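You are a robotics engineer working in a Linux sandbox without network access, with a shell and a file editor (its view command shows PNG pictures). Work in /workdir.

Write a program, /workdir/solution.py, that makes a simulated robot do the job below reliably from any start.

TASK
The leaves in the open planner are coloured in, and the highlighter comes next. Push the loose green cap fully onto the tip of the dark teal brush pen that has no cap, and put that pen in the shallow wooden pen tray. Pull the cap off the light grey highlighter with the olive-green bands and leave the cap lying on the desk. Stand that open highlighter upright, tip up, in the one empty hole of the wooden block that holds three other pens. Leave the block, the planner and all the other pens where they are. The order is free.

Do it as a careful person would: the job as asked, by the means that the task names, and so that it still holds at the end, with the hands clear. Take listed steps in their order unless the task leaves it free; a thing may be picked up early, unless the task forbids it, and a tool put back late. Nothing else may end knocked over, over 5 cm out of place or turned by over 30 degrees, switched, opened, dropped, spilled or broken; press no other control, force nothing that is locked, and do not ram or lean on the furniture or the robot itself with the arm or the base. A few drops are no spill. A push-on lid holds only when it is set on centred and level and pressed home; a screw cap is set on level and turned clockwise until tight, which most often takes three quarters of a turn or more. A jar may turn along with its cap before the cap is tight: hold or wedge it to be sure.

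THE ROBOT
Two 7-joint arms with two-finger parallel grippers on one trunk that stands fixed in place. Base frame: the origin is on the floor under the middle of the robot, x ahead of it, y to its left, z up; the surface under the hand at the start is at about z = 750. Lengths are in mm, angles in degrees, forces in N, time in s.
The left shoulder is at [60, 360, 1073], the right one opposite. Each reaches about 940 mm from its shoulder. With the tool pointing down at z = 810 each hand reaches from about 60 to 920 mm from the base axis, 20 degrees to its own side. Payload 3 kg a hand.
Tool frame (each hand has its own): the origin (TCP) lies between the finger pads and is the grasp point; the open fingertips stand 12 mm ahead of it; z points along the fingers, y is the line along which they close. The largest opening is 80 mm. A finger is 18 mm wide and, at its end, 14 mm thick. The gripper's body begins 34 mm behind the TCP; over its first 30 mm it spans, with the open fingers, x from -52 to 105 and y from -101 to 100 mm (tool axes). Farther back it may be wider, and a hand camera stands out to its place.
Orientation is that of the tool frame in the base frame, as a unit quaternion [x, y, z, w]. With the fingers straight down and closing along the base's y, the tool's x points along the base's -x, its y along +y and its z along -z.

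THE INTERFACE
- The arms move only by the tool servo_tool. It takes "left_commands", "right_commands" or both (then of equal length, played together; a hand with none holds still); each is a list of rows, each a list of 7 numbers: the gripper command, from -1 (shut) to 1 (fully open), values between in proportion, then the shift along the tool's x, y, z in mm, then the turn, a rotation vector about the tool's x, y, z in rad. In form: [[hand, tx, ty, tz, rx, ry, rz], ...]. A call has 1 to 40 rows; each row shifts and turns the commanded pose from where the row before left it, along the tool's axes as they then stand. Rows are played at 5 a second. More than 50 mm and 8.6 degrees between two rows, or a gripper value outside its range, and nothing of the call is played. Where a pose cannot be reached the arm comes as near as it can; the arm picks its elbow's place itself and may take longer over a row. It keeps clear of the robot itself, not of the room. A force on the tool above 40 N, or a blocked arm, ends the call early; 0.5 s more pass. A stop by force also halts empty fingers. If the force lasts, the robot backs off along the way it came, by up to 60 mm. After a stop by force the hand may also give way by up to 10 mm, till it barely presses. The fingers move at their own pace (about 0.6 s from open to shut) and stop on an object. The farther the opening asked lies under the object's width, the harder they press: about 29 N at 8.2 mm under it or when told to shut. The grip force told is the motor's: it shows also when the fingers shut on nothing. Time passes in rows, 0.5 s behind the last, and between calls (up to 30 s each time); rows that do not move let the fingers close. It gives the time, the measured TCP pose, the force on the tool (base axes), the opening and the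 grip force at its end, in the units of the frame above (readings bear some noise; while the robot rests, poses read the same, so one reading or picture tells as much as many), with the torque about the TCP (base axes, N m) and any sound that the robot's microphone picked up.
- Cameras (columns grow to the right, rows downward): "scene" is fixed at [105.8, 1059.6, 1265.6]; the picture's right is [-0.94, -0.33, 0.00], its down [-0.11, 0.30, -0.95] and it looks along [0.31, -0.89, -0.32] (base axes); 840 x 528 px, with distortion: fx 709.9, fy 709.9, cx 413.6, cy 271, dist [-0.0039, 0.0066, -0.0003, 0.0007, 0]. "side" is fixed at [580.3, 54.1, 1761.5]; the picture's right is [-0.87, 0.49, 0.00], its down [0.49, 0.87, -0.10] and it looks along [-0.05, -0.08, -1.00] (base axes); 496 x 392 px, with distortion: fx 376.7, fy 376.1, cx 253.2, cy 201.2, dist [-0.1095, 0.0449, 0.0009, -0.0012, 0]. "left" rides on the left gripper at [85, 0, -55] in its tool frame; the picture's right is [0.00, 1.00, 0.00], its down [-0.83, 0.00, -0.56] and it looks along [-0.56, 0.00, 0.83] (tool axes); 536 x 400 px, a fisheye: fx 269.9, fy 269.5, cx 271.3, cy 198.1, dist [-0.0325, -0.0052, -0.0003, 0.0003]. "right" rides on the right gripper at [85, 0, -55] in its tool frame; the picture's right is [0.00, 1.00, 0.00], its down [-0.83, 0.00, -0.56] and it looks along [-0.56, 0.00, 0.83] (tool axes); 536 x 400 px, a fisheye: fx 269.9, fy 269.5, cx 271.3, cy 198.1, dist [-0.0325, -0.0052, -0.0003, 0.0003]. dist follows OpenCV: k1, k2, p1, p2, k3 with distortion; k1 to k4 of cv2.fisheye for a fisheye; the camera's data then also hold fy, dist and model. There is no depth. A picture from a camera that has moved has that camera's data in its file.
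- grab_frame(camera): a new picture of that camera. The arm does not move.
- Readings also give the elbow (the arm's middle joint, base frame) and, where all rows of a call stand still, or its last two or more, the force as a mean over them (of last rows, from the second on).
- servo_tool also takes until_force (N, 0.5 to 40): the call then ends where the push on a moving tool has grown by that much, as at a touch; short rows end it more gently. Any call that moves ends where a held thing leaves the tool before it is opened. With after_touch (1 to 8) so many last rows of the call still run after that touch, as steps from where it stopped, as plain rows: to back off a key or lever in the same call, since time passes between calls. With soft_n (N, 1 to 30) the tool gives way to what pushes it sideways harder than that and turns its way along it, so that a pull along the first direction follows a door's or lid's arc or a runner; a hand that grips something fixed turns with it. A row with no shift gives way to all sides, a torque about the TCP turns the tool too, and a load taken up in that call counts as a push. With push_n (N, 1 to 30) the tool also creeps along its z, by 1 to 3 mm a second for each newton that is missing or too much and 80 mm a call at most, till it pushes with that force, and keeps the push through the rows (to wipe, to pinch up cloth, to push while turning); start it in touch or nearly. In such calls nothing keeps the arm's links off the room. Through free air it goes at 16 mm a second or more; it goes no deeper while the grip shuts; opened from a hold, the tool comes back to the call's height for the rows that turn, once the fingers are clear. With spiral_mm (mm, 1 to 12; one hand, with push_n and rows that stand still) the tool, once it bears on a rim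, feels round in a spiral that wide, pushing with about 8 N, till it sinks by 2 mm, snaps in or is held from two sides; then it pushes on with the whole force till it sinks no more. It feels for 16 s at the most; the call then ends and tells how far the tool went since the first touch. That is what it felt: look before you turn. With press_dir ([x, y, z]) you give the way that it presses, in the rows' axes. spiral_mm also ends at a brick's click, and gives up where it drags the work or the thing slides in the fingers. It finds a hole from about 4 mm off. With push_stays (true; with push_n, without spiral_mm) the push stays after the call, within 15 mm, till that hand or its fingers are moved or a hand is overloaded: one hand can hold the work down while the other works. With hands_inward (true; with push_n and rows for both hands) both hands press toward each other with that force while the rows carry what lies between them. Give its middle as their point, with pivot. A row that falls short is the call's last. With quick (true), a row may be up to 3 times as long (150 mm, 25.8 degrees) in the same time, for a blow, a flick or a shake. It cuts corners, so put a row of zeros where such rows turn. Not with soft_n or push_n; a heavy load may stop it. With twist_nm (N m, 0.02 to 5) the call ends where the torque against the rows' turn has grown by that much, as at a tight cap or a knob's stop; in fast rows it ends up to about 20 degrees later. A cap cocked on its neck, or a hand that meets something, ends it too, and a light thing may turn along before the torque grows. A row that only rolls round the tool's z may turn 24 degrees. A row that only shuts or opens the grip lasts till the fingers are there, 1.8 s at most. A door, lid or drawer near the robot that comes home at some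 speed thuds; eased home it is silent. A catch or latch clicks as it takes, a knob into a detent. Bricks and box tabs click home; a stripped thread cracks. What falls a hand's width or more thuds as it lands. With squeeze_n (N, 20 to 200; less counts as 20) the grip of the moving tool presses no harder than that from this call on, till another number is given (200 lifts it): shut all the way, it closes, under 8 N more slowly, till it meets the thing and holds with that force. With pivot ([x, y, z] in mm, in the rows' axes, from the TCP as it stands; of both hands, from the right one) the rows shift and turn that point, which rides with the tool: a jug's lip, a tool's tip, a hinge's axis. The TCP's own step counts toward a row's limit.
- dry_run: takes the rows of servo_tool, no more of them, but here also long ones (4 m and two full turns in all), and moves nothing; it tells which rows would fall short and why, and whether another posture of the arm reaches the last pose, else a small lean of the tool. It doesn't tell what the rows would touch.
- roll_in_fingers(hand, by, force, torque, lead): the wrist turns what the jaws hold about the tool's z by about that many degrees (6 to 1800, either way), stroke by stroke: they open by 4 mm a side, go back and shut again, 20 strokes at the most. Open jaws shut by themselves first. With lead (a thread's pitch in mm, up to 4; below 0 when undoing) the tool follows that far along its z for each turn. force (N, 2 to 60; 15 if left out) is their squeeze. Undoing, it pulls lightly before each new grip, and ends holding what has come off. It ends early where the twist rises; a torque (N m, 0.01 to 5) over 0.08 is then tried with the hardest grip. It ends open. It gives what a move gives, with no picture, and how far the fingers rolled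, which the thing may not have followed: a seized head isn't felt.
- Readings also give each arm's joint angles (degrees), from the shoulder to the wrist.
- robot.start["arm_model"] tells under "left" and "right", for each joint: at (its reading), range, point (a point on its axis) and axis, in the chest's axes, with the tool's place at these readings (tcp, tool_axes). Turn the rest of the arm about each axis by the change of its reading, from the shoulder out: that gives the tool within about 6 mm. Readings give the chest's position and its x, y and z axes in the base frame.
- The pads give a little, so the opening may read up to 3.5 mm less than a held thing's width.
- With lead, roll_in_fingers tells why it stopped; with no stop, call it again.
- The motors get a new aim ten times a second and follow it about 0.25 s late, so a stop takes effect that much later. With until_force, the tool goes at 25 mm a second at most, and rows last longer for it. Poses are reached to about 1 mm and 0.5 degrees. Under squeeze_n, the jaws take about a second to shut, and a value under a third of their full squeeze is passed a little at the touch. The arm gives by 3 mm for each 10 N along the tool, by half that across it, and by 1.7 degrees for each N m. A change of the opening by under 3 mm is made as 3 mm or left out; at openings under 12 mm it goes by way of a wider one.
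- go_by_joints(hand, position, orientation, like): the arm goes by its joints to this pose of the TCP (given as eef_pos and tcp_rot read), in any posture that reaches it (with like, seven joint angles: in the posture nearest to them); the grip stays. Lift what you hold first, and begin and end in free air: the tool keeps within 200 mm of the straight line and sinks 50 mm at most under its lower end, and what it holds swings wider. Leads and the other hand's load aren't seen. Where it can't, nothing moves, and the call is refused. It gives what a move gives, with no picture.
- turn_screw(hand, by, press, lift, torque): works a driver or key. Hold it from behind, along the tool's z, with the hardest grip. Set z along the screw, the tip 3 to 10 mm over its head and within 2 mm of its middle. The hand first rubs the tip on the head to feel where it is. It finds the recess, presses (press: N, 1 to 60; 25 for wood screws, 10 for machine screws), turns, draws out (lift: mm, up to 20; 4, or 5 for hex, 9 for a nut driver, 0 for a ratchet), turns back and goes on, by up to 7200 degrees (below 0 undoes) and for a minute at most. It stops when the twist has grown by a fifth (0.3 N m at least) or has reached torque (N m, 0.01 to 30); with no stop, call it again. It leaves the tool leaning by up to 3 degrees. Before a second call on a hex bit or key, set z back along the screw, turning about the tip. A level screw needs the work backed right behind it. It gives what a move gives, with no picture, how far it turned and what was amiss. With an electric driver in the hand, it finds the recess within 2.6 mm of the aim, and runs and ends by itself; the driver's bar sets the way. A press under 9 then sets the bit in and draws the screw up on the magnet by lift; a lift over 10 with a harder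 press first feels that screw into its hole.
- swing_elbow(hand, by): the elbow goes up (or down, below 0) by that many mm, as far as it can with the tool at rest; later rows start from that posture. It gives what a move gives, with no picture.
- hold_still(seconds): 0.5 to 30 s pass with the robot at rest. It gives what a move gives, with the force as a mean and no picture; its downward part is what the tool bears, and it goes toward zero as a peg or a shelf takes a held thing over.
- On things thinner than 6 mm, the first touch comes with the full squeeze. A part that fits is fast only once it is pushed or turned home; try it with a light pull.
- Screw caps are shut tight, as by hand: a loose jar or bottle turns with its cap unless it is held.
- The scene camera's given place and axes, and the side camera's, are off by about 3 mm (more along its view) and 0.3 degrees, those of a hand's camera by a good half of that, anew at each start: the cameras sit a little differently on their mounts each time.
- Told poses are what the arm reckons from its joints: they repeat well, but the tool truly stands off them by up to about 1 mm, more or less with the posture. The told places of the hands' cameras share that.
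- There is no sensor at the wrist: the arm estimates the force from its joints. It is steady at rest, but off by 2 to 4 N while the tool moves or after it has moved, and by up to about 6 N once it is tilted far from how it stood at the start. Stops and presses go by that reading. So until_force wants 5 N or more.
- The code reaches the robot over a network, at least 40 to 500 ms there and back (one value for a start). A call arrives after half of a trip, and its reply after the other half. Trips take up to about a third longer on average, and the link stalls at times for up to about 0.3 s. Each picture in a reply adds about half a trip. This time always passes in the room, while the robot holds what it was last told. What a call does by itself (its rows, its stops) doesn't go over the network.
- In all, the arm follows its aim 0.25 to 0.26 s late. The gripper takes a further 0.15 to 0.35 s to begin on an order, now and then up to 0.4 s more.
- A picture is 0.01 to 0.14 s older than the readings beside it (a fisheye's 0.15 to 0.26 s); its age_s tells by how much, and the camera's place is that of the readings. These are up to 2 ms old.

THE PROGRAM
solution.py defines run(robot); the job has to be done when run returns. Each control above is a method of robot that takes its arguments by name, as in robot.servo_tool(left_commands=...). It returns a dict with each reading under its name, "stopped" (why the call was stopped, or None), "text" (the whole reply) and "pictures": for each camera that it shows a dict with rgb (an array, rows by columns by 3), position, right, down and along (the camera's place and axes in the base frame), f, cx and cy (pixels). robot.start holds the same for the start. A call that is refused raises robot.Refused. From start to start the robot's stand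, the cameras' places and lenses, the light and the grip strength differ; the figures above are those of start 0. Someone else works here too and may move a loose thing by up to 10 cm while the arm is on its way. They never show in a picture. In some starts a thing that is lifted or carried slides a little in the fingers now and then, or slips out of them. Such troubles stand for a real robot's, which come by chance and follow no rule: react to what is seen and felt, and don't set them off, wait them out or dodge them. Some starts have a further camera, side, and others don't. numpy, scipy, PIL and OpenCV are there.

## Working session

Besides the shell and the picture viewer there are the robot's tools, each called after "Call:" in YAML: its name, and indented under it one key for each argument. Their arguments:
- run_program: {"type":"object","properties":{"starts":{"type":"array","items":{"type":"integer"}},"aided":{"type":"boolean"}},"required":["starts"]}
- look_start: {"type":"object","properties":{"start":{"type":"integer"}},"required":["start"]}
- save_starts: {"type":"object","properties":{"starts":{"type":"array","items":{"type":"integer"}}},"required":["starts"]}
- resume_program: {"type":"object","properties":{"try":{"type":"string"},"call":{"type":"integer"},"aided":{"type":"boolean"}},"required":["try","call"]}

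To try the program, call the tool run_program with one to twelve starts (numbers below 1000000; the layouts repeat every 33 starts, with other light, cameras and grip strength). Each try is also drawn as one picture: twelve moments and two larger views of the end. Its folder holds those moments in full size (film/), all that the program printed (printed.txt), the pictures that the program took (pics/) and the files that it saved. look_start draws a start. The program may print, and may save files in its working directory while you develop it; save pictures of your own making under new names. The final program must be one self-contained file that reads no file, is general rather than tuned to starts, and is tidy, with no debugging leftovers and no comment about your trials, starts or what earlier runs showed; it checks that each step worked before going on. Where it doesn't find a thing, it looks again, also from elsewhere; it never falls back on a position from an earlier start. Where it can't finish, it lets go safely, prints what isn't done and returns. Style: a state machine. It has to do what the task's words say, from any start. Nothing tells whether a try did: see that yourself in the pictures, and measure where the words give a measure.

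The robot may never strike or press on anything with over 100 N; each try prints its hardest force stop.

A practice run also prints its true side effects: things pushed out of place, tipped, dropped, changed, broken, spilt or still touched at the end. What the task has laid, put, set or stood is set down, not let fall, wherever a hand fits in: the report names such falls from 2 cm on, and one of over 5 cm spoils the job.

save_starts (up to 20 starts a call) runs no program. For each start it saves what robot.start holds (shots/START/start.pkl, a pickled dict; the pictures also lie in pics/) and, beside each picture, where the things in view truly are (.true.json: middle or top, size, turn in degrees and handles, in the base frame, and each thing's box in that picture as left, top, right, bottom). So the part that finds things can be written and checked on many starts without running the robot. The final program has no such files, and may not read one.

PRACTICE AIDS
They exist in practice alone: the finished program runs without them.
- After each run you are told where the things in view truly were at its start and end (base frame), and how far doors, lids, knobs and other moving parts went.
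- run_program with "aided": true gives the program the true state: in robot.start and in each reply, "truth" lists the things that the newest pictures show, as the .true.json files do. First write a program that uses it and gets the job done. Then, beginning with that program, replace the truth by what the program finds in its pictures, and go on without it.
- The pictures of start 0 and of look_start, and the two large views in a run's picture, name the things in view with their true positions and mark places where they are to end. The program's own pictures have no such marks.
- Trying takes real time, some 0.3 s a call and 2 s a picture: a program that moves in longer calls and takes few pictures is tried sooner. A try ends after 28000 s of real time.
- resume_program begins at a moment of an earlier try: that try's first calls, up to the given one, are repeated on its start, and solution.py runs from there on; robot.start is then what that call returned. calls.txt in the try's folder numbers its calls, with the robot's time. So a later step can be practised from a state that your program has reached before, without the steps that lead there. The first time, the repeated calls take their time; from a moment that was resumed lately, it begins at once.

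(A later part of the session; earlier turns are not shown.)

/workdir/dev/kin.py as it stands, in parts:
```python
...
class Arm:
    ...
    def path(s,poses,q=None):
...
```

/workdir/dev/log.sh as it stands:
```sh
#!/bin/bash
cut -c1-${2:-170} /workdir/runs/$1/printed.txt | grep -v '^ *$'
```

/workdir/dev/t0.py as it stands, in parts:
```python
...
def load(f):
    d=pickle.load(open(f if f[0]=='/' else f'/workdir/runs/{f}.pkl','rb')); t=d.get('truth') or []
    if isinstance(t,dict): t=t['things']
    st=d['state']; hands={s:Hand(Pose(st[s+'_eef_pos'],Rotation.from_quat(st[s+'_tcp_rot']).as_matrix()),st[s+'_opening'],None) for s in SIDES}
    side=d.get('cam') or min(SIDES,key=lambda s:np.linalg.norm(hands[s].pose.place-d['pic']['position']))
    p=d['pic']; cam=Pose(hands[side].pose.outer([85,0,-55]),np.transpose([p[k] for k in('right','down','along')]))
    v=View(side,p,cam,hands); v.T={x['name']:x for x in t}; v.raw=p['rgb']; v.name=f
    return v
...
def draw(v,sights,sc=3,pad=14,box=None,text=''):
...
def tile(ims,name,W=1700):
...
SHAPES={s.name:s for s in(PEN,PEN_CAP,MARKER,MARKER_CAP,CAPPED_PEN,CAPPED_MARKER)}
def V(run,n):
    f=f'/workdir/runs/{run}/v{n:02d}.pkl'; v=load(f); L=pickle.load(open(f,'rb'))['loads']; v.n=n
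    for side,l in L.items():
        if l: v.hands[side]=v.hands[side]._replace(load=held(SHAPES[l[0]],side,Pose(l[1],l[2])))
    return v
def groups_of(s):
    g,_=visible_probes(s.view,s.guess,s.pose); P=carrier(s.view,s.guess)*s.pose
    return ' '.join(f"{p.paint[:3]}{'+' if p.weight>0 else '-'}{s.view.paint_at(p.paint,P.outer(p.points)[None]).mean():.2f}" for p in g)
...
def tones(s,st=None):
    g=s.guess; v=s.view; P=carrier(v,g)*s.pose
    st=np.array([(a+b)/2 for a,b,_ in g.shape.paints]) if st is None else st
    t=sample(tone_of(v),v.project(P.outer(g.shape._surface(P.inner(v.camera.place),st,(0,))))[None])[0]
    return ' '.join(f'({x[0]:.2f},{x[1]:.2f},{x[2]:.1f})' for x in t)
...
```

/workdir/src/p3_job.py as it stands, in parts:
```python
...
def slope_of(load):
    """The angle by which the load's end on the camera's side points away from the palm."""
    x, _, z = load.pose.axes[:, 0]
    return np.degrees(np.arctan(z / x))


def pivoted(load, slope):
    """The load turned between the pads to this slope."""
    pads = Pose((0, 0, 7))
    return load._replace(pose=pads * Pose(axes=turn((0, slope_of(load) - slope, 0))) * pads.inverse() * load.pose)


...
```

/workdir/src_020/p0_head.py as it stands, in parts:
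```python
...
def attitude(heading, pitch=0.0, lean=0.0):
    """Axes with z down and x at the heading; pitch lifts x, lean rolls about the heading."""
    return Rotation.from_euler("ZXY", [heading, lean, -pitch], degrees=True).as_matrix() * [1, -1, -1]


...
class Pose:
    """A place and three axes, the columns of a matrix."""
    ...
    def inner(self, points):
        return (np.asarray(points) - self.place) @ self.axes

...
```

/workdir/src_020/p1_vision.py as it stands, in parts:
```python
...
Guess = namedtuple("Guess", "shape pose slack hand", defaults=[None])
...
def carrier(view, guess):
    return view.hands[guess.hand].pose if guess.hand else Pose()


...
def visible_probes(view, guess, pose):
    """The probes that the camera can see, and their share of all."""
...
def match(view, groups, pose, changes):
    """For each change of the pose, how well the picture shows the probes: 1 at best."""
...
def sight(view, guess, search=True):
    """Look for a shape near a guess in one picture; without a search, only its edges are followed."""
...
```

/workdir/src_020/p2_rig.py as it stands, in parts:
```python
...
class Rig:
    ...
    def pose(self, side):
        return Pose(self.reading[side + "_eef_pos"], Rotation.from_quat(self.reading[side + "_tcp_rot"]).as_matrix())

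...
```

View /workdir/view/a.png

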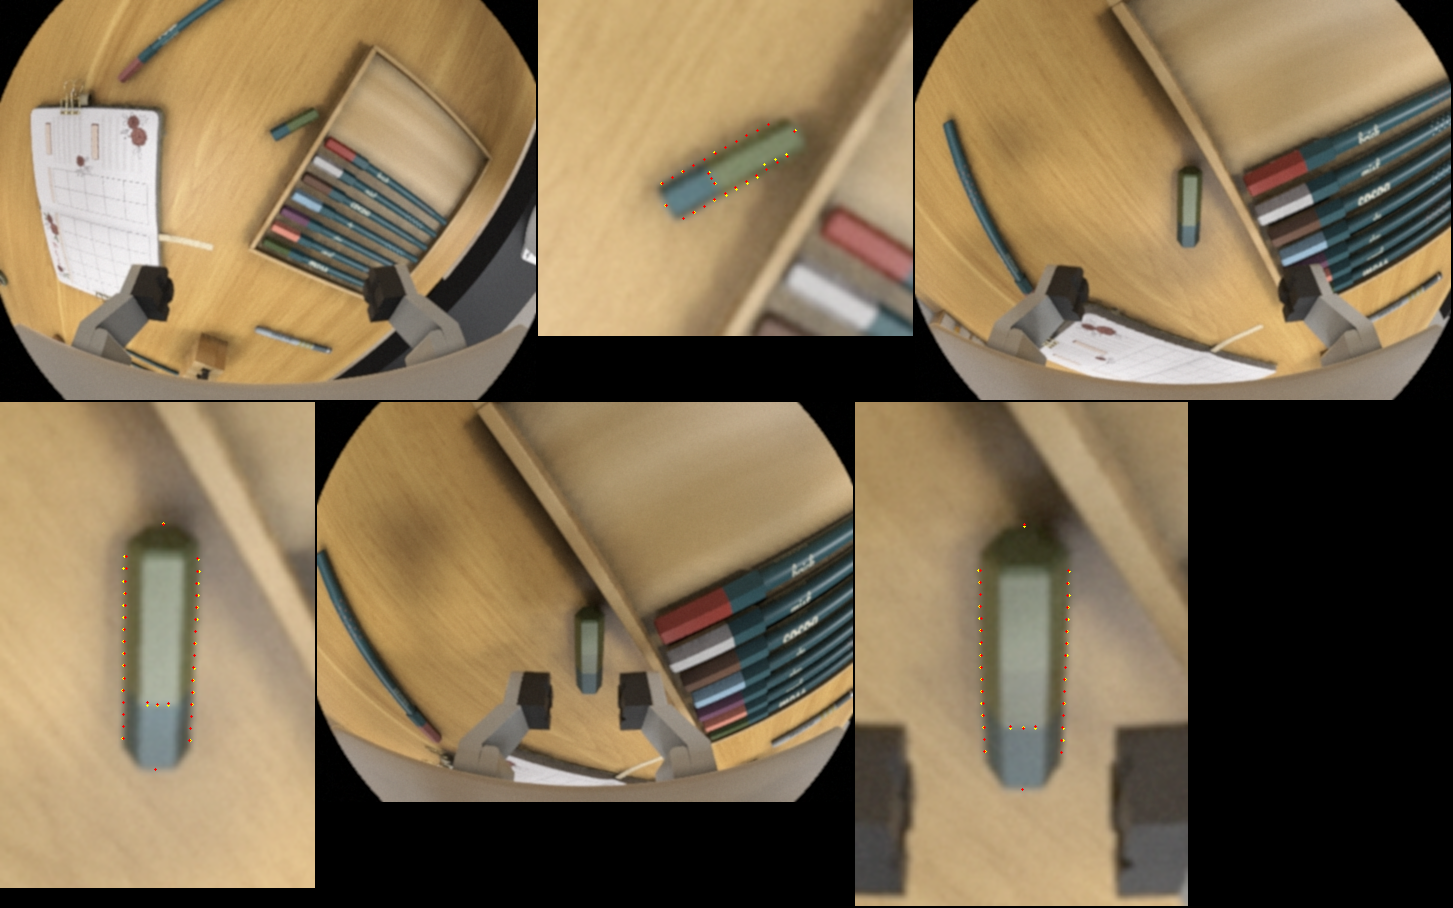

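```bash
cd /workdir && for k in 42 44 51; do echo == $k; dev/log.sh 021_start$k 130 | sed -n '/left the tool/,/PRESS/p' | grep -v '\*' | grep -v fuse | head -34; done
```

```text
== 42
        75.1 c34 STOP stopped in row 40 (left hand): the held thing left the tool; the commanded pose is now the measured one [[0.
Trouble while trying to set the green cap on the brush pen: the left hand has lost its load
 84.4 c34 RECOVER
     86.2 c35 jaws left 13 13.0 0.0
 89.1 c36 FETCH green cap left
    scan v13l green cap         0.84/1.0 [678.1 -35.2 756.5] az-177 el-3 err[-2.9  0.8  0.5]
    see  v13l green cap         0.00/1.0 [687.1  93.3 760.3] az92 el-0 err[  6.1 129.3   4.3]
    see  v14l green cap         0.73/1.0 [683.4 -36.2 753.7] az-179 el-1 err[ 2.4 -0.2 -2.3]
    see  v15l green cap         0.51/1.0 [684.1 -36.1 753.4] az-179 el-0 err[ 3.1 -0.1 -2.6]
    111.9 c45 touch left True at [679.2 -36.8 762.2] off [ 0.1 -0.6 10.2]
    113.8 c46 jaws left 0 10.6 35.3
115.7 c48 MATE
    spot 0.0 [ 640. -250.  750.] az180 el0
    127.8 c52 touch right True at [ 635.5 -257.6  873.2] off [ 0.3 -0.   9.8]
    142.7 c61 touch left False at [ 638.1 -246.9  948.8] off [-0.3 -0.3 -0.7]
    147.9 c62 touch left True at [ 638.6 -246.3  920.6] off [-0.1  0.1  6.1]
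    149.6 c63 jaws left 24 23.6 0.0
151.3 c64 PRESS
== 44
        82.2 c33 STOP stopped in row 21 (left hand): the held thing left the tool; the commanded pose is now the measured one [[-0
Trouble while trying to set the green cap on the brush pen: the left hand has lost its load
 88.2 c33 RECOVER
     90.3 c34 jaws left 13 13.0 0.1
 90.3 c34 FETCH green cap left
    scan v13l green cap         0.99/1.0 [682.2  78.3 762.5] az-174 el1 err[ 0.2  1.3 -5.5]
    see  v13l green cap         0.99/1.0 [682.3  78.3 762. ] az-175 el1 err[ 0.3  1.3 -6. ]
    see  v14l green cap         0.99/1.0 [682.9  79.  765.9] az-174 el1 err[ 0.9  2.  -2.1]
    see  v15l green cap         0.98/1.0 [682.3  78.7 766.9] az-174 el2 err[ 0.3  1.7 -1.1]
    107.2 c43 touch left True at [678.3  77.6 775.5] off [ 1.1 -0.6  9.8]
    109.3 c44 jaws left 0 12.0 28.2
111.4 c46 MATE
    spot 0.0 [ 640. -250.  750.] az180 el0
    124.7 c50 touch right True at [ 637.  -255.4  874. ] off [ 0.3  0.4 10.5]
    142.1 c59 touch left False at [ 640.1 -242.6  948.5] off [ 0.  -0.3 -0.7]
    147.7 c60 touch left True at [ 640.1 -241.9  920.1] off [-0.1  0.7  5.9]
    149.8 c61 jaws left 25 25.0 0.1
151.7 c62 PRESS
== 51
        81.7 c33 STOP stopped in row 25 (left hand): the held thing left the tool; the commanded pose is now the measured one [[-0
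Trouble while trying to set the green cap on the brush pen: the left hand has lost its load
 88.3 c33 RECOVER
     90.3 c34 jaws left 13 13.0 0.0
 93.4 c35 FETCH green cap left
    scan v13l green cap         0.99/1.0 [691.4  84.7 764.2] az-169 el1 err[-0.6  0.7 -3.8]
    see  v13l green cap         0.99/1.0 [691.8  85.  762.2] az-169 el2 err[-0.2  1.  -5.8]
    see  v14l green cap         0.99/1.0 [691.7  85.4 767.9] az-169 el1 err[-0.3  1.4 -0.1]
    see  v15l green cap         0.95/1.0 [691.5  85.4 768.5] az-169 el1 err[-0.5  1.4  0.5]
    110.8 c44 touch left True at [687.5  84.2 775.9] off [ 0.9 -0.2  8.7]
    112.9 c45 jaws left 0 11.8 33.7
115.0 c47 MATE
    spot 0.0 [ 640. -250.  750.] az180 el0
    128.1 c51 touch right True at [ 636.4 -257.1  873.6] off [ 0.2 -0.3 10. ]
       heard: thud
       131.4 c53 STOP stopped in row 9 (left hand): the held thing left the tool; the commanded pose is now the measured one [[-0.
Trouble while trying to set the green cap on the brush pen: the left hand has lost its load
133.8 c53 RECOVER
    135.8 c54 jaws left 13 13.0 0.0
143.0 c56 FETCH green cap left
    scan v18l green cap         0.93/1.0 [ 608.5 -195.5  756.9] az114 el-1 err[-0.5 -1.5  0.9]
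    see  v18l green cap         0.16/1.0 [ 622.5 -200.9  757.8] az-74 el-1 err[13.5 -6.9  1.8]
    see  v19l green cap         0.90/1.0 [ 609.8 -193.7  755.6] az114 el1 err[ 0.8  0.3 -0.4]
    see  v20l green cap         0.77/1.0 [ 609.8 -193.7  756.2] az114 el1 err[0.8 0.3 0.2]
    181.6 c67 touch left True at [ 607.3 -189.5  762.4] off [-0.5 -0.4  7.5]
    183.8 c68 jaws left 0 11.7 33.1
185.9 c70 MATE
    spot 0.0 [ 640. -250.  750.] az180 el0
    201.3 c74 touch right True at [ 635.8 -257.1  873.7] off [-0.2  0.1  9.8]
    219.3 c83 touch left False at [ 638.4 -249.4  950.9] off [ 0.2 -0.4  0.2]
    224.4 c84 touch left True at [ 639.  -249.6  924.7] off [ 0.5 -0.5  9. ]
    226.5 c85 jaws left 24 24.6 0.0
228.4 c86 PRESS
```

```bash
cd /workdir && cat > dev/ev4.py <<'EOF'
# close looks: paint score and outline score, at the thing and at empty places beside it
exec(open('/workdir/dev/t0.py').read())
import re
def outl(s):
    g,_=visible_probes(s.view,s.guess,s.pose)
    return match(s.view,[p for p in g if p.paint=='edge'],s.pose,np.zeros((1,6)))[0]
res={}
for run in sys.argv[1:]:
    L=open(f'/workdir/runs/{run}/printed.txt').read().splitlines()
    for i,l in enumerate(L):
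        m=re.match(r"    see  v(\d+)[lr] ([a-z' ]+?) +(-?[\d.]+)/[\d.]+ \[(.*?)\] az(-?\d+) el(-?\d+)",l)
        if not m or m[2] not in SHAPES: continue
        v=V(run,int(m[1])); P=Pose([float(x) for x in m[4].split()],attitude(float(m[5]),float(m[6])))
        if v.hands[v.side].pose.place[2]>850 or v.hands[v.side].load or abs(float(m[6]))>40: continue
        sh=SHAPES[m[2]]
        s=sight(v,Guess(sh,P,(4,3,8,0,4,3))); n=sight(v,Guess(sh,P*Pose((25,25,0)),(4,3,8,0,4,3)))
        res.setdefault(m[2],[]).append((s.score,outl(s),n.score,outl(n)))
for k,r in res.items():
    r=np.array(r); print(k,len(r),'score min',np.sort(r[:,0])[:5],'outline min',np.sort(r[:,1])[:5],'neg score',np.sort(r[:,2])[-3:],'neg outline',np.sort(r[:,3])[-5:])
EOF
time python3 dev/ev4.py $(cd runs; ls -d 021_* 020_*)
```

```text
brush pen 34 score min [0.78 0.78 0.78 0.8  0.8 ] outline min [0.84 0.86 0.86 0.86 0.86] neg score [0.11 0.11 0.17] neg outline [0.29 0.3  0.3  0.3  0.32]
green cap 54 score min [0.27 0.28 0.3  0.32 0.51] outline min [0.63 0.73 0.82 0.83 0.83] neg score [0.19 0.19 0.19] neg outline [0.47 0.48 0.48 0.5  0.55]
highlighter 32 score min [0.82 0.86 0.87 0.87 0.89] outline min [0.76 0.76 0.77 0.77 0.78] neg score [0.05 0.06 0.07] neg outline [0.1  0.1  0.1  0.11 0.13]
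real	0m54.563s
user	0m53.929s
sys	0m0.752s
```

```bash
cd /workdir && cat > dev/sc.py <<'EOF'
import sys,re,glob,numpy as np
res={}
for pat in sys.argv[1:]:
  for d in sorted(glob.glob(f'/workdir/runs/{pat}_start*')):
    st=''
    for l in open(d+'/printed.txt'):
        m=re.match(r' *[\d.]+ c\d+ ([A-Z_]+)( |$)',l)
        if m and m[1] not in('STOP','MOVE'): st=m[1]
        m=re.match(r"    see  v(\d+)([lr]) ([a-z' ]+?\*?) +(-?[\d.]+)/([\d.]+)",l)
        if m and float(m[5])>=0.1: res.setdefault((st,m[3],m[2]),[]).append((float(m[4]),d.split('start')[1]+':'+m[1]))
for k,r in sorted(res.items()):
    r.sort(); print(k,len(r),'med',r[len(r)//2][0],r[:4])
EOF
python3 dev/sc.py 020 021
```

```text
('FETCH', 'brush pen', 'r') 51 med 0.88 [(0.78, '40:07'), (0.78, '43:07'), (0.78, '45:07'), (0.8, '50:07')]
('FETCH', 'brush pen*', 'r') 17 med 0.96 [(0.95, '37:08'), (0.95, '40:08'), (0.95, '41:08'), (0.95, '51:08')]
('FETCH', 'green cap', 'l') 78 med 0.97 [(0.0, '42:13'), (0.13, '48:36'), (0.16, '51:18'), (0.28, '48:44')]
('FETCH', 'green cap', 'r') 3 med 0.69 [(0.14, '48:21'), (0.69, '48:23'), (0.9, '48:22')]
('FETCH', 'green cap*', 'l') 22 med 0.93 [(0.75, '48:35'), (0.79, '48:12'), (0.81, '51:16'), (0.82, '51:21')]
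('FETCH', 'green cap*', 'r') 1 med 0.94 [(0.94, '48:24')]
('FETCH', 'highlighter', 'l') 48 med 0.92 [(0.82, '45:24'), (0.86, '51:33'), (0.87, '45:23'), (0.87, '47:24')]
('FETCH', 'highlighter*', 'l') 16 med 0.94 [(0.92, '44:29'), (0.92, '45:25'), (0.92, '48:54'), (0.92, '51:34')]
('LAY_CAP', "highlighter's cap", 'r') 16 med 0.91 [(0.83, '36:32'), (0.83, '42:36'), (0.86, '51:41'), (0.87, '41:32')]
('LAY_CAP', "highlighter's cap*", 'r') 16 med 0.91 [(0.88, '37:31'), (0.89, '38:31'), (0.89, '44:35'), (0.9, '51:40')]
('MATE', 'brush pen*', 'l') 34 med 0.91 [(0.7, '40:16'), (0.73, '36:16'), (0.74, '38:16'), (0.76, '46:16')]
('MATE', 'brush pen*', 'r') 49 med 0.98 [(0.96, '40:17'), (0.96, '50:15'), (0.96, '50:17'), (0.96, '51:26')]
('MATE', 'green cap*', 'l') 32 med 0.93 [(0.73, '51:23'), (0.74, '51:25'), (0.76, '41:14'), (0.76, '45:14')]
('MATE', 'green cap*', 'r') 32 med 0.97 [(0.64, '40:15'), (0.67, '9:19'), (0.74, '51:24'), (0.79, '36:15')]
('PRESS', 'brush pen*', 'r') 15 med 0.35 [(0.12, '38:18'), (0.2, '50:18'), (0.24, '49:18'), (0.28, '47:18')]
('PRESS', 'capped brush pen*', 'r') 15 med 0.92 [(0.74, '9:22'), (0.86, '45:18'), (0.89, '50:18'), (0.9, '40:18')]
('PUT_DOWN', 'brush pen', 'r') 2 med 0.87 [(0.85, '48:20'), (0.87, '48:50')]
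('PUT_DOWN', 'brush pen*', 'r') 2 med 0.97 [(0.97, '48:19'), (0.97, '48:49')]
('PUT_DOWN', 'green cap', 'r') 1 med 0.94 [(0.94, '48:27')]
('PUT_DOWN', 'green cap*', 'r') 1 med 0.94 [(0.94, '48:26')]
('STAND', 'open highlighter', 'r') 16 med 0.72 [(0.55, '43:39'), (0.55, '45:39'), (0.55, '51:48'), (0.63, '42:51')]
('STAND', 'open highlighter*', 'l') 51 med 0.78 [(0.65, '46:34'), (0.68, '51:43'), (0.69, '47:37'), (0.7, '38:37')]
('STAND', 'open highlighter*', 'r') 34 med 0.79 [(0.74, '49:38'), (0.74, '9:42'), (0.75, '40:38'), (0.75, '41:36')]
('STAND', 'wooden block', 'l') 12 med 0.95 [(0.78, '46:37'), (0.85, '40:37'), (0.85, '48:66'), (0.92, '44:41')]
('STAND', 'wooden block', 'r') 51 med 0.95 [(0.93, '41:38'), (0.93, '46:38'), (0.93, '48:67'), (0.94, '36:38')]
('STOW', 'capped brush pen', 'r') 15 med 0.89 [(0.8, '36:21'), (0.85, '50:21'), (0.88, '38:21'), (0.88, '45:21')]
('STOW', 'capped brush pen*', 'r') 15 med 0.93 [(0.82, '40:20'), (0.86, '43:20'), (0.89, '50:20'), (0.9, '51:29')]
('STOW', 'pen tray', 'r') 45 med 0.84 [(0.8, '45:20'), (0.8, '45:21'), (0.81, '50:21'), (0.81, '51:30')]
('UNCAP', 'highlighter*', 'l') 48 med 0.85 [(0.41, '44:33'), (0.41, '49:29'), (0.49, '46:29'), (0.51, '42:33')]
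('UNCAP', 'highlighter*', 'r') 29 med 0.6 [(0.52, '45:28'), (0.52, '45:28'), (0.52, '45:28'), (0.52, '45:28')]
('UNCAP', 'open highlighter*', 'l') 16 med 0.86 [(0.69, '45:29'), (0.8, '9:33'), (0.83, '48:58'), (0.85, '37:29')]
```

```bash
cd /workdir && cat > /tmp/a.py <<'EOF'
exec(open('/workdir/dev/t0.py').read())
ims=[]
for run,n,side in (('021_start40',15,'left'),('020_start9',19,'left'),('021_start51',23,'left'),('021_start45',28,'left'),('021_start46',34,'left'),('021_start49',38,'left'),('021_start48',35,'left')):
    v=V(run,n); s=sight(v,v.hands[side].load)
    print(run,n,round(s.score,2),round(s.share,2),groups_of(s),'\n   ',tones(s))
    ims.append(draw(v,[s],sc=3,pad=25))
tile(ims,'a')
EOF
python3 /tmp/a.py
```

```text
021_start40 15 0.64 0.83 tea+0.64 tea-0.00 gre+0.54 gre-0.01 tea-0.00 gre-0.01 edg+0.90 
    (-0.17,0.04,-1.0) (-0.05,0.33,-1.6)
020_start9 19 0.67 0.83 tea+0.89 tea-0.00 gre+0.87 gre-0.00 tea-0.00 gre-0.65 edg+0.93 
    (-0.32,-0.02,-0.9) (-0.07,0.36,-0.7)
021_start51 23 0.78 0.09 gre-0.00 gre-0.00 edg+0.78 
    (0.01,0.44,-0.8) (-0.05,0.41,-0.8)
021_start45 28 0.54 0.75 gre+0.96 gre-0.00 ban+0.67 gre+0.28 ban+0.72 gre+0.51 ban+0.74 ban-0.00 gre+0.89 gre-1.00 sla+0.22 sla-0.07 sla+0.77 sla-0.00 sla-0.46 edg+0.81 
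    (0.08,0.18,-0.7) (0.15,0.77,-0.8) (0.06,0.24,-0.6) (0.15,0.78,-0.8) (0.06,0.22,-0.5) (0.14,0.81,-0.8) (0.04,0.15,-0.5) (0.03,0.14,-0.9) (-0.00,0.10,-0.9)
021_start46 34 0.65 0.53 gre+0.00 ban+0.49 ban-0.05 gre+0.92 gre-0.24 ban+0.73 ban-0.01 ban-0.03 edg+0.75 
    (0.04,0.09,-0.2) (0.05,0.19,-0.8) (0.09,0.60,-0.9) (0.01,0.12,-0.6) (0.06,0.66,-0.7) (-0.05,0.10,-0.3) (-0.10,-0.04,0.2) (-0.04,0.42,0.1)
021_start49 38 0.8 0.82 gre+1.00 gre-0.07 ban+0.95 ban-0.22 gre+0.63 gre-0.00 ban+0.84 ban-0.04 gre+0.84 gre-0.01 ban+0.87 ban-0.00 gre+1.00 gre-0.73 ban+0.14 ban-0.00 gre-0.00 ban-0.00 edg+0.94 
    (0.03,0.10,-0.4) (0.11,0.24,-0.9) (0.13,0.13,-1.0) (0.08,0.15,-1.0) (0.03,0.11,-1.1) (0.09,0.56,-0.9) (-0.00,0.06,-0.5) (0.02,0.23,-0.1)
021_start48 35 0.74 0.24 gre+0.63 gre-0.00 gre-0.00 edg+0.84 
    (-0.23,-0.01,-0.7) (-0.02,0.18,-0.9)
```

View /workdir/view/a.png

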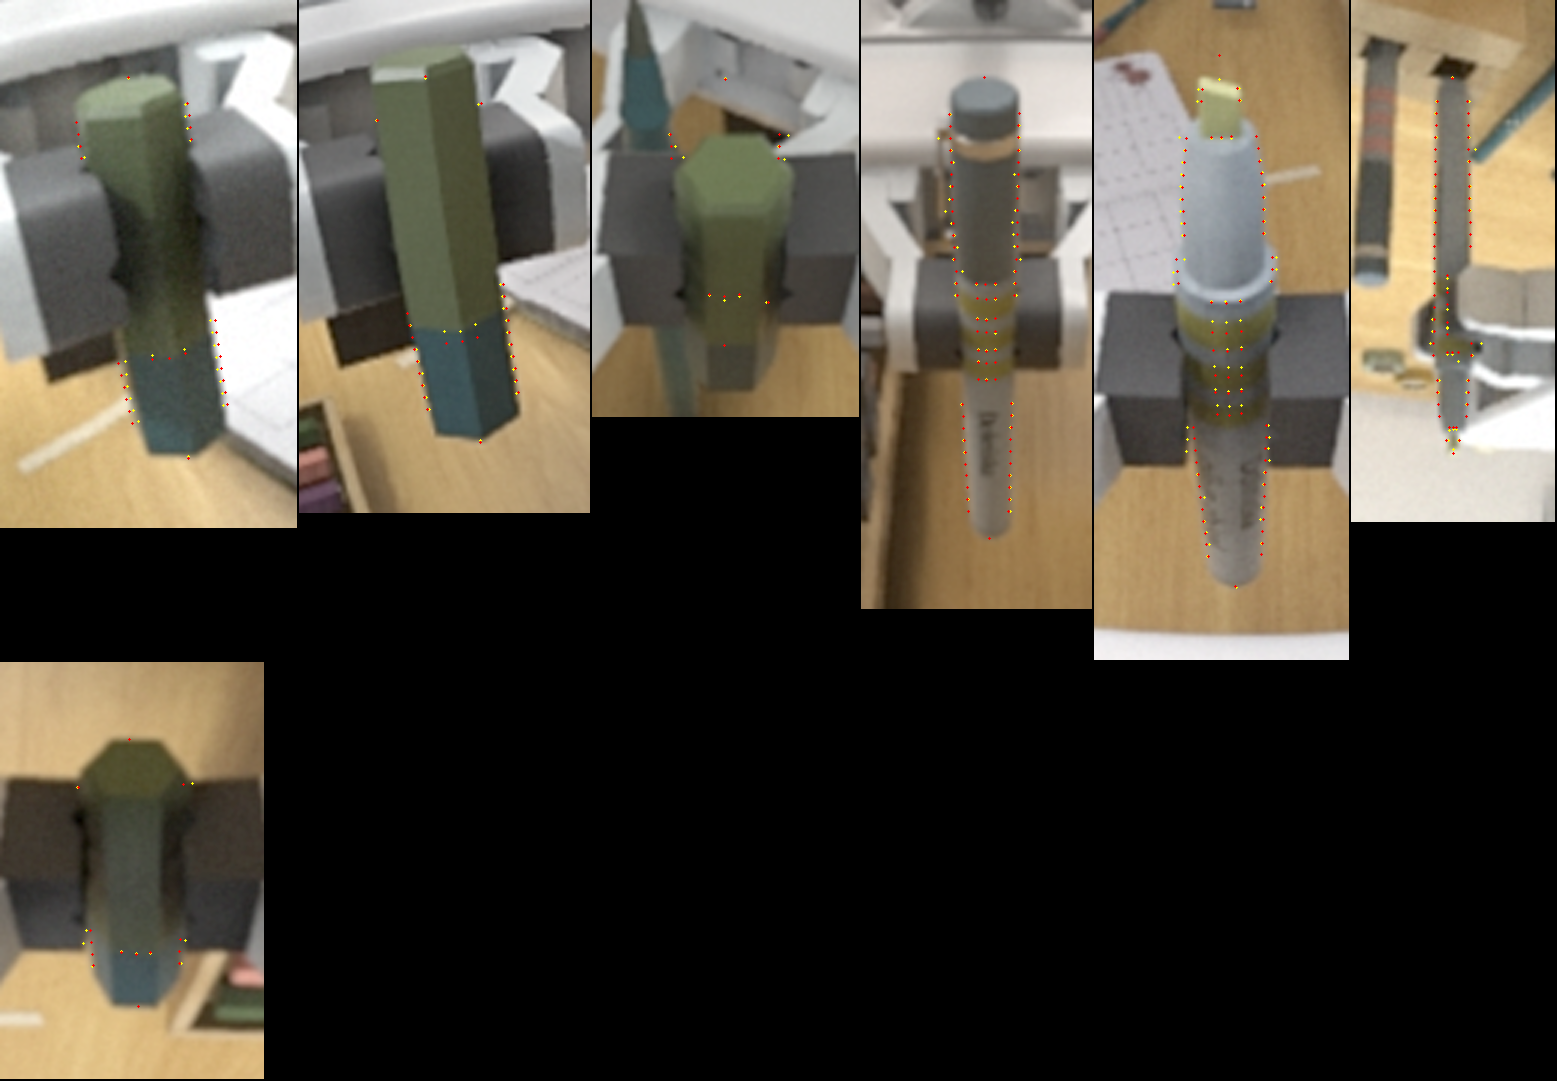

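```bash
cd /workdir && python3 - <<'EOF'
import pickle
d=pickle.load(open('runs/021_start48/v35.pkl','rb'))
print([t for t in d['truth'] if 'sage' in t['name']])
EOF
grep -l "slid in the\|PUT_DOWN\|do not show\|does not show" runs/01[5-9]*/printed.txt runs/02*/printed.txt; grep -h "fuse.* el-\?[1-9][0-9] " runs/01[5-9]*/printed.txt runs/02*/printed.txt -H | cut -c1-120 | head -40
```

```text
[{'name': 'sage brush pen', 'centre': [673.0, -536.0, 932.0], 'size': [10.0, 10.0, 179.0], 'yaw': 46.0, 'tilt': 89, 'foot_top_z': [923.0, 941.0]}, {'name': 'sage pen cap', 'centre': [583.0, -196.0, 802.0], 'size': [14.0, 12.0, 48.0], 'yaw': 9.0, 'tilt': 91, 'foot_top_z': [793.0, 811.0]}]
runs/015_start23/printed.txt
runs/015_start25/printed.txt
runs/019_start9/printed.txt
runs/021_start48/printed.txt
runs/019_start32/printed.txt:    fuse capped brush pen [-33.5  -0.2  13.4] az0 el-10  err[-1.2 -0.2  0.1]
runs/019_start9/printed.txt:    fuse brush pen [-25.9  -0.7   9.9] az-0 el-25  err[-0.5  0.2 20.1]
runs/019_start9/printed.txt:    fuse open highlighter [-10.8   0.8   6. ] az0 el-22  err[ -0.7   8.4 -13.9]
```

```bash
cd /workdir && cat > dev/ev5.py <<'EOF'
# held things: best fit from each guess, with score, outline and the true error
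exec(open('/workdir/dev/t0.py').read())
NAMES={"brush pen":"sage brush pen","capped brush pen":"sage brush pen","green cap":"sage pen cap","highlighter":"olive highlighter","open highlighter":"olive highlighter","highlighter's cap":"olive highlighter cap"}
def outl(s):
    g,_=visible_probes(s.view,s.guess,s.pose)
    return match(s.view,[p for p in g if p.paint=='edge'],carrier(s.view,s.guess)*s.pose,np.zeros((1,6)))[0]
for run in sys.argv[1:]:
    for f in sorted(glob.glob(f'/workdir/runs/{run}/v*.pkl')):
        v=V(run,int(os.path.basename(f)[1:-4])); ld=v.hands[v.side].load
        if not ld or NAMES[ld.shape.name] not in v.T: continue
        t=v.T[NAMES[ld.shape.name]]; c=v.hands[v.side].pose.inner(t['centre'])
        loose=ld._replace(slack=ld.slack*np.array([4,1,1,1,2,1]))
        S=[sight(v,g) for g in [ld]+[pivoted(loose,k) for k in(-15,0,15)]]
        print(run[4:],v.n,ld.shape.name[:12],c.round(0),' | '.join('%.2f o%.2f s%.2f sl%.0f e%.0f'%(s.score,outl(s),s.share,slope_of(ld._replace(pose=s.pose)),np.linalg.norm(s.pose.place-c)) for s in S))
EOF
python3 dev/ev5.py 019_start9 015_start25 2>&1 | cut -c1-190
```

```text
start9 8 brush pen [-30.   0.   9.] 0.95 o0.86 s0.49 sl-2 e4 | 0.96 o0.89 s0.47 sl-4 e6 | 0.95 o0.87 s0.48 sl-2 e4 | 0.91 o0.79 s0.54 sl4 e6
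start9 12 green cap [-3. -0.  8.] 0.95 o0.92 s0.20 sl-1 e1 | 0.95 o0.93 s0.17 sl-1 e1 | 0.95 o0.92 s0.17 sl-1 e1 | 0.88 o0.95 s0.48 sl7 e2
start9 13 brush pen [-31.  -0.   9.] 0.98 o0.94 s0.49 sl-1 e3 | 0.97 o0.91 s0.49 sl-2 e5 | 0.98 o0.94 s0.49 sl-1 e3 | 0.89 o0.80 s0.54 sl4 e5
start9 14 brush pen [-32.   0.   9.] 0.98 o0.97 s0.50 sl-1 e4 | 0.98 o0.97 s0.49 sl-1 e5 | 0.98 o0.97 s0.50 sl-1 e4 | 0.87 o0.82 s0.54 sl4 e5
start9 17 brush pen [-34.  -1.   9.] 0.71 o0.83 s0.48 sl-2 e2 | 0.71 o0.82 s0.36 sl-8 e7 | 0.76 o0.83 s0.45 sl-3 e4 | 0.73 o0.84 s0.55 sl9 e7
start9 19 brush pen [-34.  -0.   9.] 0.97 o0.94 s0.49 sl-1 e3 | 0.97 o0.92 s0.48 sl-3 e5 | 0.97 o0.94 s0.49 sl-1 e4 | 0.85 o0.79 s0.53 sl6 e7
start9 21 brush pen [-34.   0.  12.] 0.98 o0.94 s0.43 sl-4 e3 | 0.97 o0.93 s0.41 sl-6 e5 | 0.98 o0.94 s0.43 sl-4 e3 | 0.82 o0.68 s0.52 sl5 e11
start9 23 brush pen [-34.   0.  15.] 0.97 o0.92 s0.35 sl-6 e5 | 0.97 o0.92 s0.34 sl-9 e4 | 0.97 o0.92 s0.35 sl-6 e6 | 0.77 o0.51 s0.49 sl7 e17
start9 25 brush pen [-33.  -0.  20.] 0.67 o0.91 s0.27 sl-8 e13 | 0.99 o0.98 s0.17 sl-15 e3 | 0.63 o0.89 s0.25 sl-10 e11 | 0.68 o0.53 s0.45 sl7 e28
start9 27 brush pen [-32.  -0.  22.] 0.64 o0.92 s0.25 sl-11 e13 | 0.87 o0.87 s0.08 sl-16 e6 | 0.77 o0.92 s0.29 sl-6 e16 | 0.66 o0.66 s0.48 sl11 e30
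start9 29 brush pen [-33.  -1.  22.] 0.65 o0.93 s0.25 sl-11 e13 | 0.96 o0.96 s0.08 sl-16 e5 | 0.69 o0.94 s0.25 sl-9 e14 | 0.63 o0.46 s0.48 sl10 e30
start9 31 brush pen [-33.   0.  22.] 0.65 o0.93 s0.25 sl-8 e15 | 0.89 o0.89 s0.08 sl-16 e6 | 0.73 o0.92 s0.22 sl-11 e12 | 0.65 o0.56 s0.47 sl12 e31
start9 33 brush pen [-32.  -1.  24.] 0.89 o0.79 s0.17 sl-9 e18 | 0.94 o0.94 s0.07 sl-18 e7 | 0.94 o0.80 s0.27 sl-6 e19 | 0.57 o0.50 s0.48 sl12 e35
start9 35 brush pen [-32.  -0.  25.] 0.82 o0.78 s0.17 sl-10 e17 | 0.96 o0.96 s0.07 sl-19 e7 | 0.85 o0.79 s0.17 sl-10 e17 | 0.52 o0.65 s0.52 sl17 e39
start9 37 brush pen [-31.  -1.  27.] 0.40 o0.66 s0.49 sl-2 e20 | 0.82 o0.82 s0.07 sl-14 e13 | 0.73 o0.67 s0.32 sl-4 e24 | 0.36 o0.54 s0.54 sl18 e38
start9 39 brush pen [-31.  -0.  28.] 0.96 o0.96 s0.07 sl-15 e20 | 0.96 o0.96 s0.06 sl-20 e10 | 0.90 o0.90 s0.07 sl-10 e21 | 0.59 o0.38 s0.45 sl7 e37
start9 41 brush pen [-31.  -0.  28.] 0.81 o0.81 s0.08 sl-14 e19 | 0.96 o0.96 s0.06 sl-20 e10 | 0.91 o0.74 s0.24 sl-8 e22 | 0.57 o0.43 s0.44 sl9 e39
start9 43 brush pen [-31.   0.  28.] 0.79 o0.79 s0.08 sl-13 e19 | 0.99 o0.99 s0.04 sl-20 e13 | 0.94 o0.90 s0.13 sl-10 e21 | 0.32 o0.43 s0.43 sl6 e38
start9 45 brush pen [-31.  -1.  29.] 0.71 o0.71 s0.08 sl-12 e20 | 0.97 o0.97 s0.03 sl-23 e11 | 0.50 o0.76 s0.27 sl-7 e24 | 0.35 o0.39 s0.49 sl14 e44
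start9 46 brush pen [-31.  -1.  29.] 0.41 o0.63 s0.27 sl-7 e24 | 0.98 o0.98 s0.03 sl-24 e12 | 0.51 o0.76 s0.27 sl-7 e24 | 0.48 o0.38 s0.49 sl15 e46
start9 51 highlighter [-16.  -0.   7.] 0.95 o0.90 s0.61 sl3 e4 | 0.92 o0.88 s0.42 sl-3 e6 | 0.95 o0.90 s0.61 sl3 e4 | 0.95 o0.90 s0.61 sl3 e4
start9 52 highlighter [-16.   0.   8.] 0.90 o0.84 s0.50 sl-0 e2 | 0.87 o0.82 s0.37 sl-5 e5 | 0.90 o0.85 s0.50 sl-0 e2 | 0.90 o0.85 s0.50 sl-0 e2
start9 54 highlighter [-16.   0.   8.] 0.41 o0.58 s0.36 sl-1 e7 | 0.60 o0.68 s0.20 sl-7 e28 | 0.52 o0.61 s0.45 sl3 e20 | 0.57 o0.60 s0.47 sl5 e20
start9 56 open highlig [-17.   0.   9.] 0.86 o0.84 s0.48 sl-0 e2 | 0.61 o0.61 s0.01 sl-19 e9 | 0.87 o0.84 s0.48 sl-0 e2 | 0.87 o0.85 s0.47 sl-0 e2
start9 58 open highlig [-17.   0.   9.] 0.83 o0.83 s0.47 sl-0 e2 | 0.85 o0.85 s0.03 sl-18 e10 | 0.83 o0.84 s0.48 sl-0 e2 | 0.81 o0.79 s0.42 sl-1 e4
start9 60 open highlig [-17.   0.   8.] 0.83 o0.78 s0.48 sl-0 e4 | 0.84 o0.90 s0.35 sl-3 e3 | 0.82 o0.78 s0.47 sl-0 e4 | 0.83 o0.78 s0.48 sl0 e4
start9 62 open highlig [-17.   0.   9.] 0.89 o0.81 s0.48 sl-0 e2 | 0.46 o0.46 s0.01 sl-20 e8 | 0.89 o0.81 s0.48 sl-0 e2 | 0.89 o0.81 s0.48 sl-0 e2
start9 65 open highlig [-17.   0.  10.] 0.82 o0.89 s0.38 sl-2 e3 | 0.00 o0.00 s0.00 sl-20 e7 | 0.70 o0.81 s0.35 sl-2 e4 | 0.74 o0.76 s0.55 sl2 e4
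start9 67 open highlig [-17.  -1.  10.] 0.89 o0.87 s0.35 sl-4 e3 | 0.42 o0.42 s0.03 sl-18 e10 | 0.89 o0.87 s0.35 sl-4 e3 | 0.72 o0.80 s0.34 sl-3 e3
start9 69 open highlig [-16.   1.  12.] 0.90 o0.84 s0.35 sl-4 e2 | 0.65 o0.65 s0.06 sl-16 e9 | 0.89 o0.83 s0.31 sl-6 e1 | 0.60 o0.56 s0.43 sl1 e8
start9 71 open highlig [-17.   0.  14.] 0.77 o0.67 s0.35 sl-2 e7 | 0.00 o0.00 s0.00 sl-20 e9 | 0.77 o0.67 s0.35 sl-2 e7 | 0.46 o0.37 s0.38 sl2 e15
start9 73 open highlig [-17.  -0.  15.] 0.86 o0.81 s0.25 sl-5 e8 | 0.42 o0.42 s0.04 sl-18 e7 | 0.80 o0.72 s0.30 sl-4 e7 | 0.64 o0.64 s0.25 sl-4 e13
start9 75 open highlig [-17.  -0.  15.] 0.80 o0.69 s0.30 sl-4 e8 | 0.42 o0.42 s0.04 sl-18 e6 | 0.69 o0.82 s0.18 sl-8 e7 | 0.48 o0.34 s0.52 sl6 e17
start9 77 open highlig [-17.   0.  15.] 0.68 o0.59 s0.34 sl-2 e8 | 0.00 o0.00 s0.00 sl-19 e10 | 0.54 o0.77 s0.16 sl-9 e8 | 0.50 o0.36 s0.52 sl6 e17
start9 79 open highlig [-17.  -0.  15.] 0.73 o0.73 s0.25 sl-4 e12 | 0.43 o0.43 s0.04 sl-18 e8 | 0.73 o0.73 s0.25 sl-4 e12 | 0.47 o0.32 s0.56 sl8 e16
start9 81 open highlig [-17.   0.  15.] 0.64 o0.80 s0.16 sl-9 e8 | 0.59 o0.59 s0.08 sl-15 e7 | 0.67 o0.82 s0.18 sl-9 e8 | 0.53 o0.30 s0.42 sl3 e16
start9 83 open highlig [-17.  -0.  15.] 0.68 o0.78 s0.15 sl-10 e8 | 0.23 o0.23 s0.03 sl-19 e8 | 0.68 o0.78 s0.15 sl-10 e8 | 0.67 o0.76 s0.21 sl-6 e13
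start9 87 open highlig [ 3. -0. 14.] 0.45 o0.59 s0.37 sl-2 e21 | 0.55 o0.68 s0.24 sl-9 e17 | 0.55 o0.68 s0.23 sl-9 e17 | 0.41 o0.55 s0.73 sl16 e26
start9 90 open highlig [ 3.  0. 14.] 0.43 o0.65 s0.31 sl-5 e22 | 0.82 o0.83 s0.07 sl-13 e27 | 0.43 o0.65 s0.31 sl-5 e21 | 0.45 o0.53 s0.62 sl10 e31
start9 92 open highlig [ 3.  0. 16.] 0.37 o0.37 s0.01 sl-22 e17 | 0.00 o0.00 s0.00 sl-22 e22 | 0.23 o0.23 s0.01 sl-14 e38 | 0.14 o0.20 s0.71 sl15 e23
start9 93 open highlig [ 3.  0. 16.] 0.00 o0.00 s0.00 sl-22 e19 | 0.00 o0.00 s0.00 sl-22 e19 | 0.20 o0.20 s0.01 sl-14 e37 | 0.17 o0.25 s0.74 sl18 e22
start25 8 brush pen [-35.  -0.   5.] 0.96 o0.88 s0.46 sl-3 e4 | 0.96 o0.88 s0.42 sl-5 e7 | 0.96 o0.88 s0.46 sl-2 e4 | 0.94 o0.85 s0.50 sl2 e6
start25 12 green cap [-7.  1.  7.] 0.81 o0.81 s0.11 sl-1 e4 | 0.84 o0.84 s0.07 sl-15 e4 | 0.91 o0.91 s0.07 sl-14 e5 | 0.90 o0.81 s0.20 sl1 e1
start25 13 brush pen [-35.   1.   5.] 0.91 o0.97 s0.47 sl-0 e3 | 0.91 o0.95 s0.46 sl-1 e3 | 0.91 o0.97 s0.47 sl-0 e3 | 0.91 o0.96 s0.49 sl0 e4
start25 16 brush pen [-37.  -0.   7.] 0.82 o0.89 s0.45 sl-2 e4 | 0.79 o0.91 s0.43 sl-4 e4 | 0.82 o0.89 s0.45 sl-2 e4 | 0.78 o0.80 s0.50 sl3 e9
start25 18 brush pen [-36.  -0.   7.] 0.98 o0.95 s0.45 sl-2 e3 | 0.98 o0.95 s0.43 sl-3 e3 | 0.98 o0.95 s0.45 sl-2 e3 | 0.95 o0.90 s0.47 sl1 e6
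start25 20 brush pen [-36.  -0.   7.] 0.98 o0.94 s0.43 sl-3 e4 | 0.98 o0.95 s0.41 sl-4 e4 | 0.98 o0.94 s0.43 sl-3 e4 | 0.97 o0.91 s0.46 sl0 e5
start25 22 brush pen [-36.   0.   7.] 0.98 o0.94 s0.45 sl-2 e3 | 0.98 o0.94 s0.43 sl-4 e4 | 0.98 o0.94 s0.45 sl-2 e3 | 0.97 o0.90 s0.47 sl0 e5
start25 24 brush pen [-36.  -0.   7.] 0.94 o0.95 s0.45 sl-2 e3 | 0.94 o0.94 s0.43 sl-3 e3 | 0.94 o0.95 s0.45 sl-2 e3 | 0.92 o0.90 s0.47 sl1 e6
start25 25 brush pen [-36.  -0.   7.] 0.95 o0.95 s0.45 sl-2 e3 | 0.94 o0.93 s0.43 sl-4 e3 | 0.95 o0.95 s0.45 sl-2 e3 | 0.92 o0.90 s0.47 sl1 e6
start25 30 green cap [-5.  0.  5.] 0.95 o0.90 s0.21 sl1 e4 | 0.95 o0.95 s0.04 sl-16 e2 | 0.94 o0.88 s0.22 sl1 e3 | 0.59 o0.78 s0.55 sl11 e3
start25 31 green cap [-8. -1.  5.] 0.61 o0.85 s0.38 sl7 e4 | 0.92 o0.92 s0.03 sl-15 e4 | 0.61 o0.85 s0.38 sl7 e4 | 0.63 o0.85 s0.44 sl8 e4
start25 32 green cap [-8. -1.  5.] 0.55 o0.88 s0.38 sl7 e4 | 0.76 o0.76 s0.07 sl-17 e7 | 0.96 o0.95 s0.17 sl0 e5 | 0.54 o0.78 s0.72 sl15 e3
start25 37 brush pen [-35.   0.   7.] 0.90 o0.96 s0.50 sl1 e2 | 0.92 o0.96 s0.49 sl0 e2 | 0.91 o0.96 s0.50 sl1 e2 | 0.90 o0.96 s0.50 sl1 e3
start25 41 green cap [-6. -1.  4.] 0.87 o0.87 s0.11 sl-2 e1 | 0.98 o0.98 s0.01 sl-18 e5 | 0.88 o0.88 s0.10 sl-4 e2 | 0.77 o0.84 s0.26 sl3 e6
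start25 42 brush pen [-35.   0.   7.] 0.87 o0.96 s0.50 sl1 e4 | 0.91 o0.95 s0.49 sl-1 e3 | 0.86 o0.96 s0.51 sl1 e4 | 0.86 o0.97 s0.49 sl1 e5
start25 43 green cap [-6. -0.  2.] 0.89 o0.89 s0.05 sl-2 e2 | 0.86 o0.86 s0.08 sl-15 e5 | 0.91 o0.91 s0.04 sl-7 e1 | 0.94 o0.75 s0.22 sl6 e6
start25 44 brush pen [-35.  -0.   7.] 0.98 o0.95 s0.49 sl-0 e3 | 0.98 o0.95 s0.47 sl-2 e3 | 0.98 o0.95 s0.49 sl-1 e3 | 0.92 o0.91 s0.51 sl3 e5
start25 45 green cap [-6. -1.  2.] 0.88 o0.88 s0.05 sl-0 e3 | 0.90 o0.90 s0.07 sl-16 e5 | 0.87 o0.87 s0.05 sl-6 e2 | 0.94 o0.76 s0.22 sl6 e4
start25 46 brush pen [-35.  -0.   7.] 0.97 o0.95 s0.49 sl-1 e3 | 0.98 o0.95 s0.47 sl-2 e3 | 0.97 o0.95 s0.49 sl-1 e3 | 0.93 o0.93 s0.51 sl2 e5
start25 47 capped brush [-35.   1.   7.] 0.82 o0.93 s0.45 sl-0 e3 | 0.82 o0.90 s0.45 sl-1 e4 | 0.82 o0.93 s0.45 sl-0 e3 | 0.83 o0.96 s0.45 sl-0 e5
start25 48 capped brush [-36.  -0.   6.] 0.82 o0.88 s0.40 sl-1 e1 | 0.85 o0.81 s0.45 sl-2 e5 | 0.81 o0.87 s0.40 sl-2 e2 | 0.83 o0.90 s0.40 sl-1 e6
start25 49 capped brush [-36.  -0.   7.] 0.93 o0.90 s0.45 sl-1 e4 | 0.92 o0.88 s0.45 sl-2 e5 | 0.93 o0.91 s0.45 sl-1 e4 | 0.83 o0.85 s0.44 sl-1 e7
start25 54 highlighter [-21.  -1.   7.] 0.93 o0.88 s0.43 sl-0 e3 | 0.93 o0.88 s0.36 sl-3 e3 | 0.93 o0.88 s0.43 sl0 e3 | 0.94 o0.87 s0.48 sl2 e3
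start25 55 highlighter [-22.  -1.   8.] 0.86 o0.81 s0.42 sl0 e4 | 0.85 o0.85 s0.23 sl-9 e10 | 0.86 o0.81 s0.42 sl0 e4 | 0.86 o0.81 s0.42 sl0 e4
start25 57 highlighter [-22.  -1.   8.] 0.48 o0.56 s0.17 sl-4 e11 | 0.71 o0.78 s0.29 sl-1 e35 | 0.65 o0.68 s0.21 sl-1 e23 | 0.51 o0.60 s0.39 sl4 e12
start25 61 highlighter' [-5. -0. 10.] 0.85 o0.85 s0.08 sl-4 e6 | 0.90 o0.90 s0.01 sl-16 e2 | 0.82 o0.82 s0.10 sl-5 e7 | 0.26 o0.50 s0.79 sl18 e10
start25 62 highlighter' [-3. -1. 10.] 0.97 o0.97 s0.08 sl-4 e5 | 0.91 o0.91 s0.03 sl-16 e2 | 0.94 o0.94 s0.10 sl-5 e5 | 0.74 o0.74 s0.81 sl17 e10
start25 63 highlighter' [-3. -1. 10.] 0.97 o0.97 s0.08 sl-4 e5 | 0.94 o0.94 s0.04 sl-17 e3 | 0.94 o0.94 s0.10 sl-4 e5 | 0.77 o0.97 s0.46 sl3 e5
start25 66 open highlig [-22.  -0.   7.] 0.87 o0.84 s0.35 sl-3 e4 | 0.41 o0.41 s0.04 sl-16 e3 | 0.87 o0.84 s0.35 sl-3 e4 | 0.81 o0.78 s0.37 sl0 e3
start25 68 open highlig [-22.  -0.   7.] 0.82 o0.88 s0.34 sl-3 e3 | 0.21 o0.61 s0.08 sl-14 e3 | 0.81 o0.88 s0.34 sl-3 e3 | 0.77 o0.81 s0.52 sl4 e5
```

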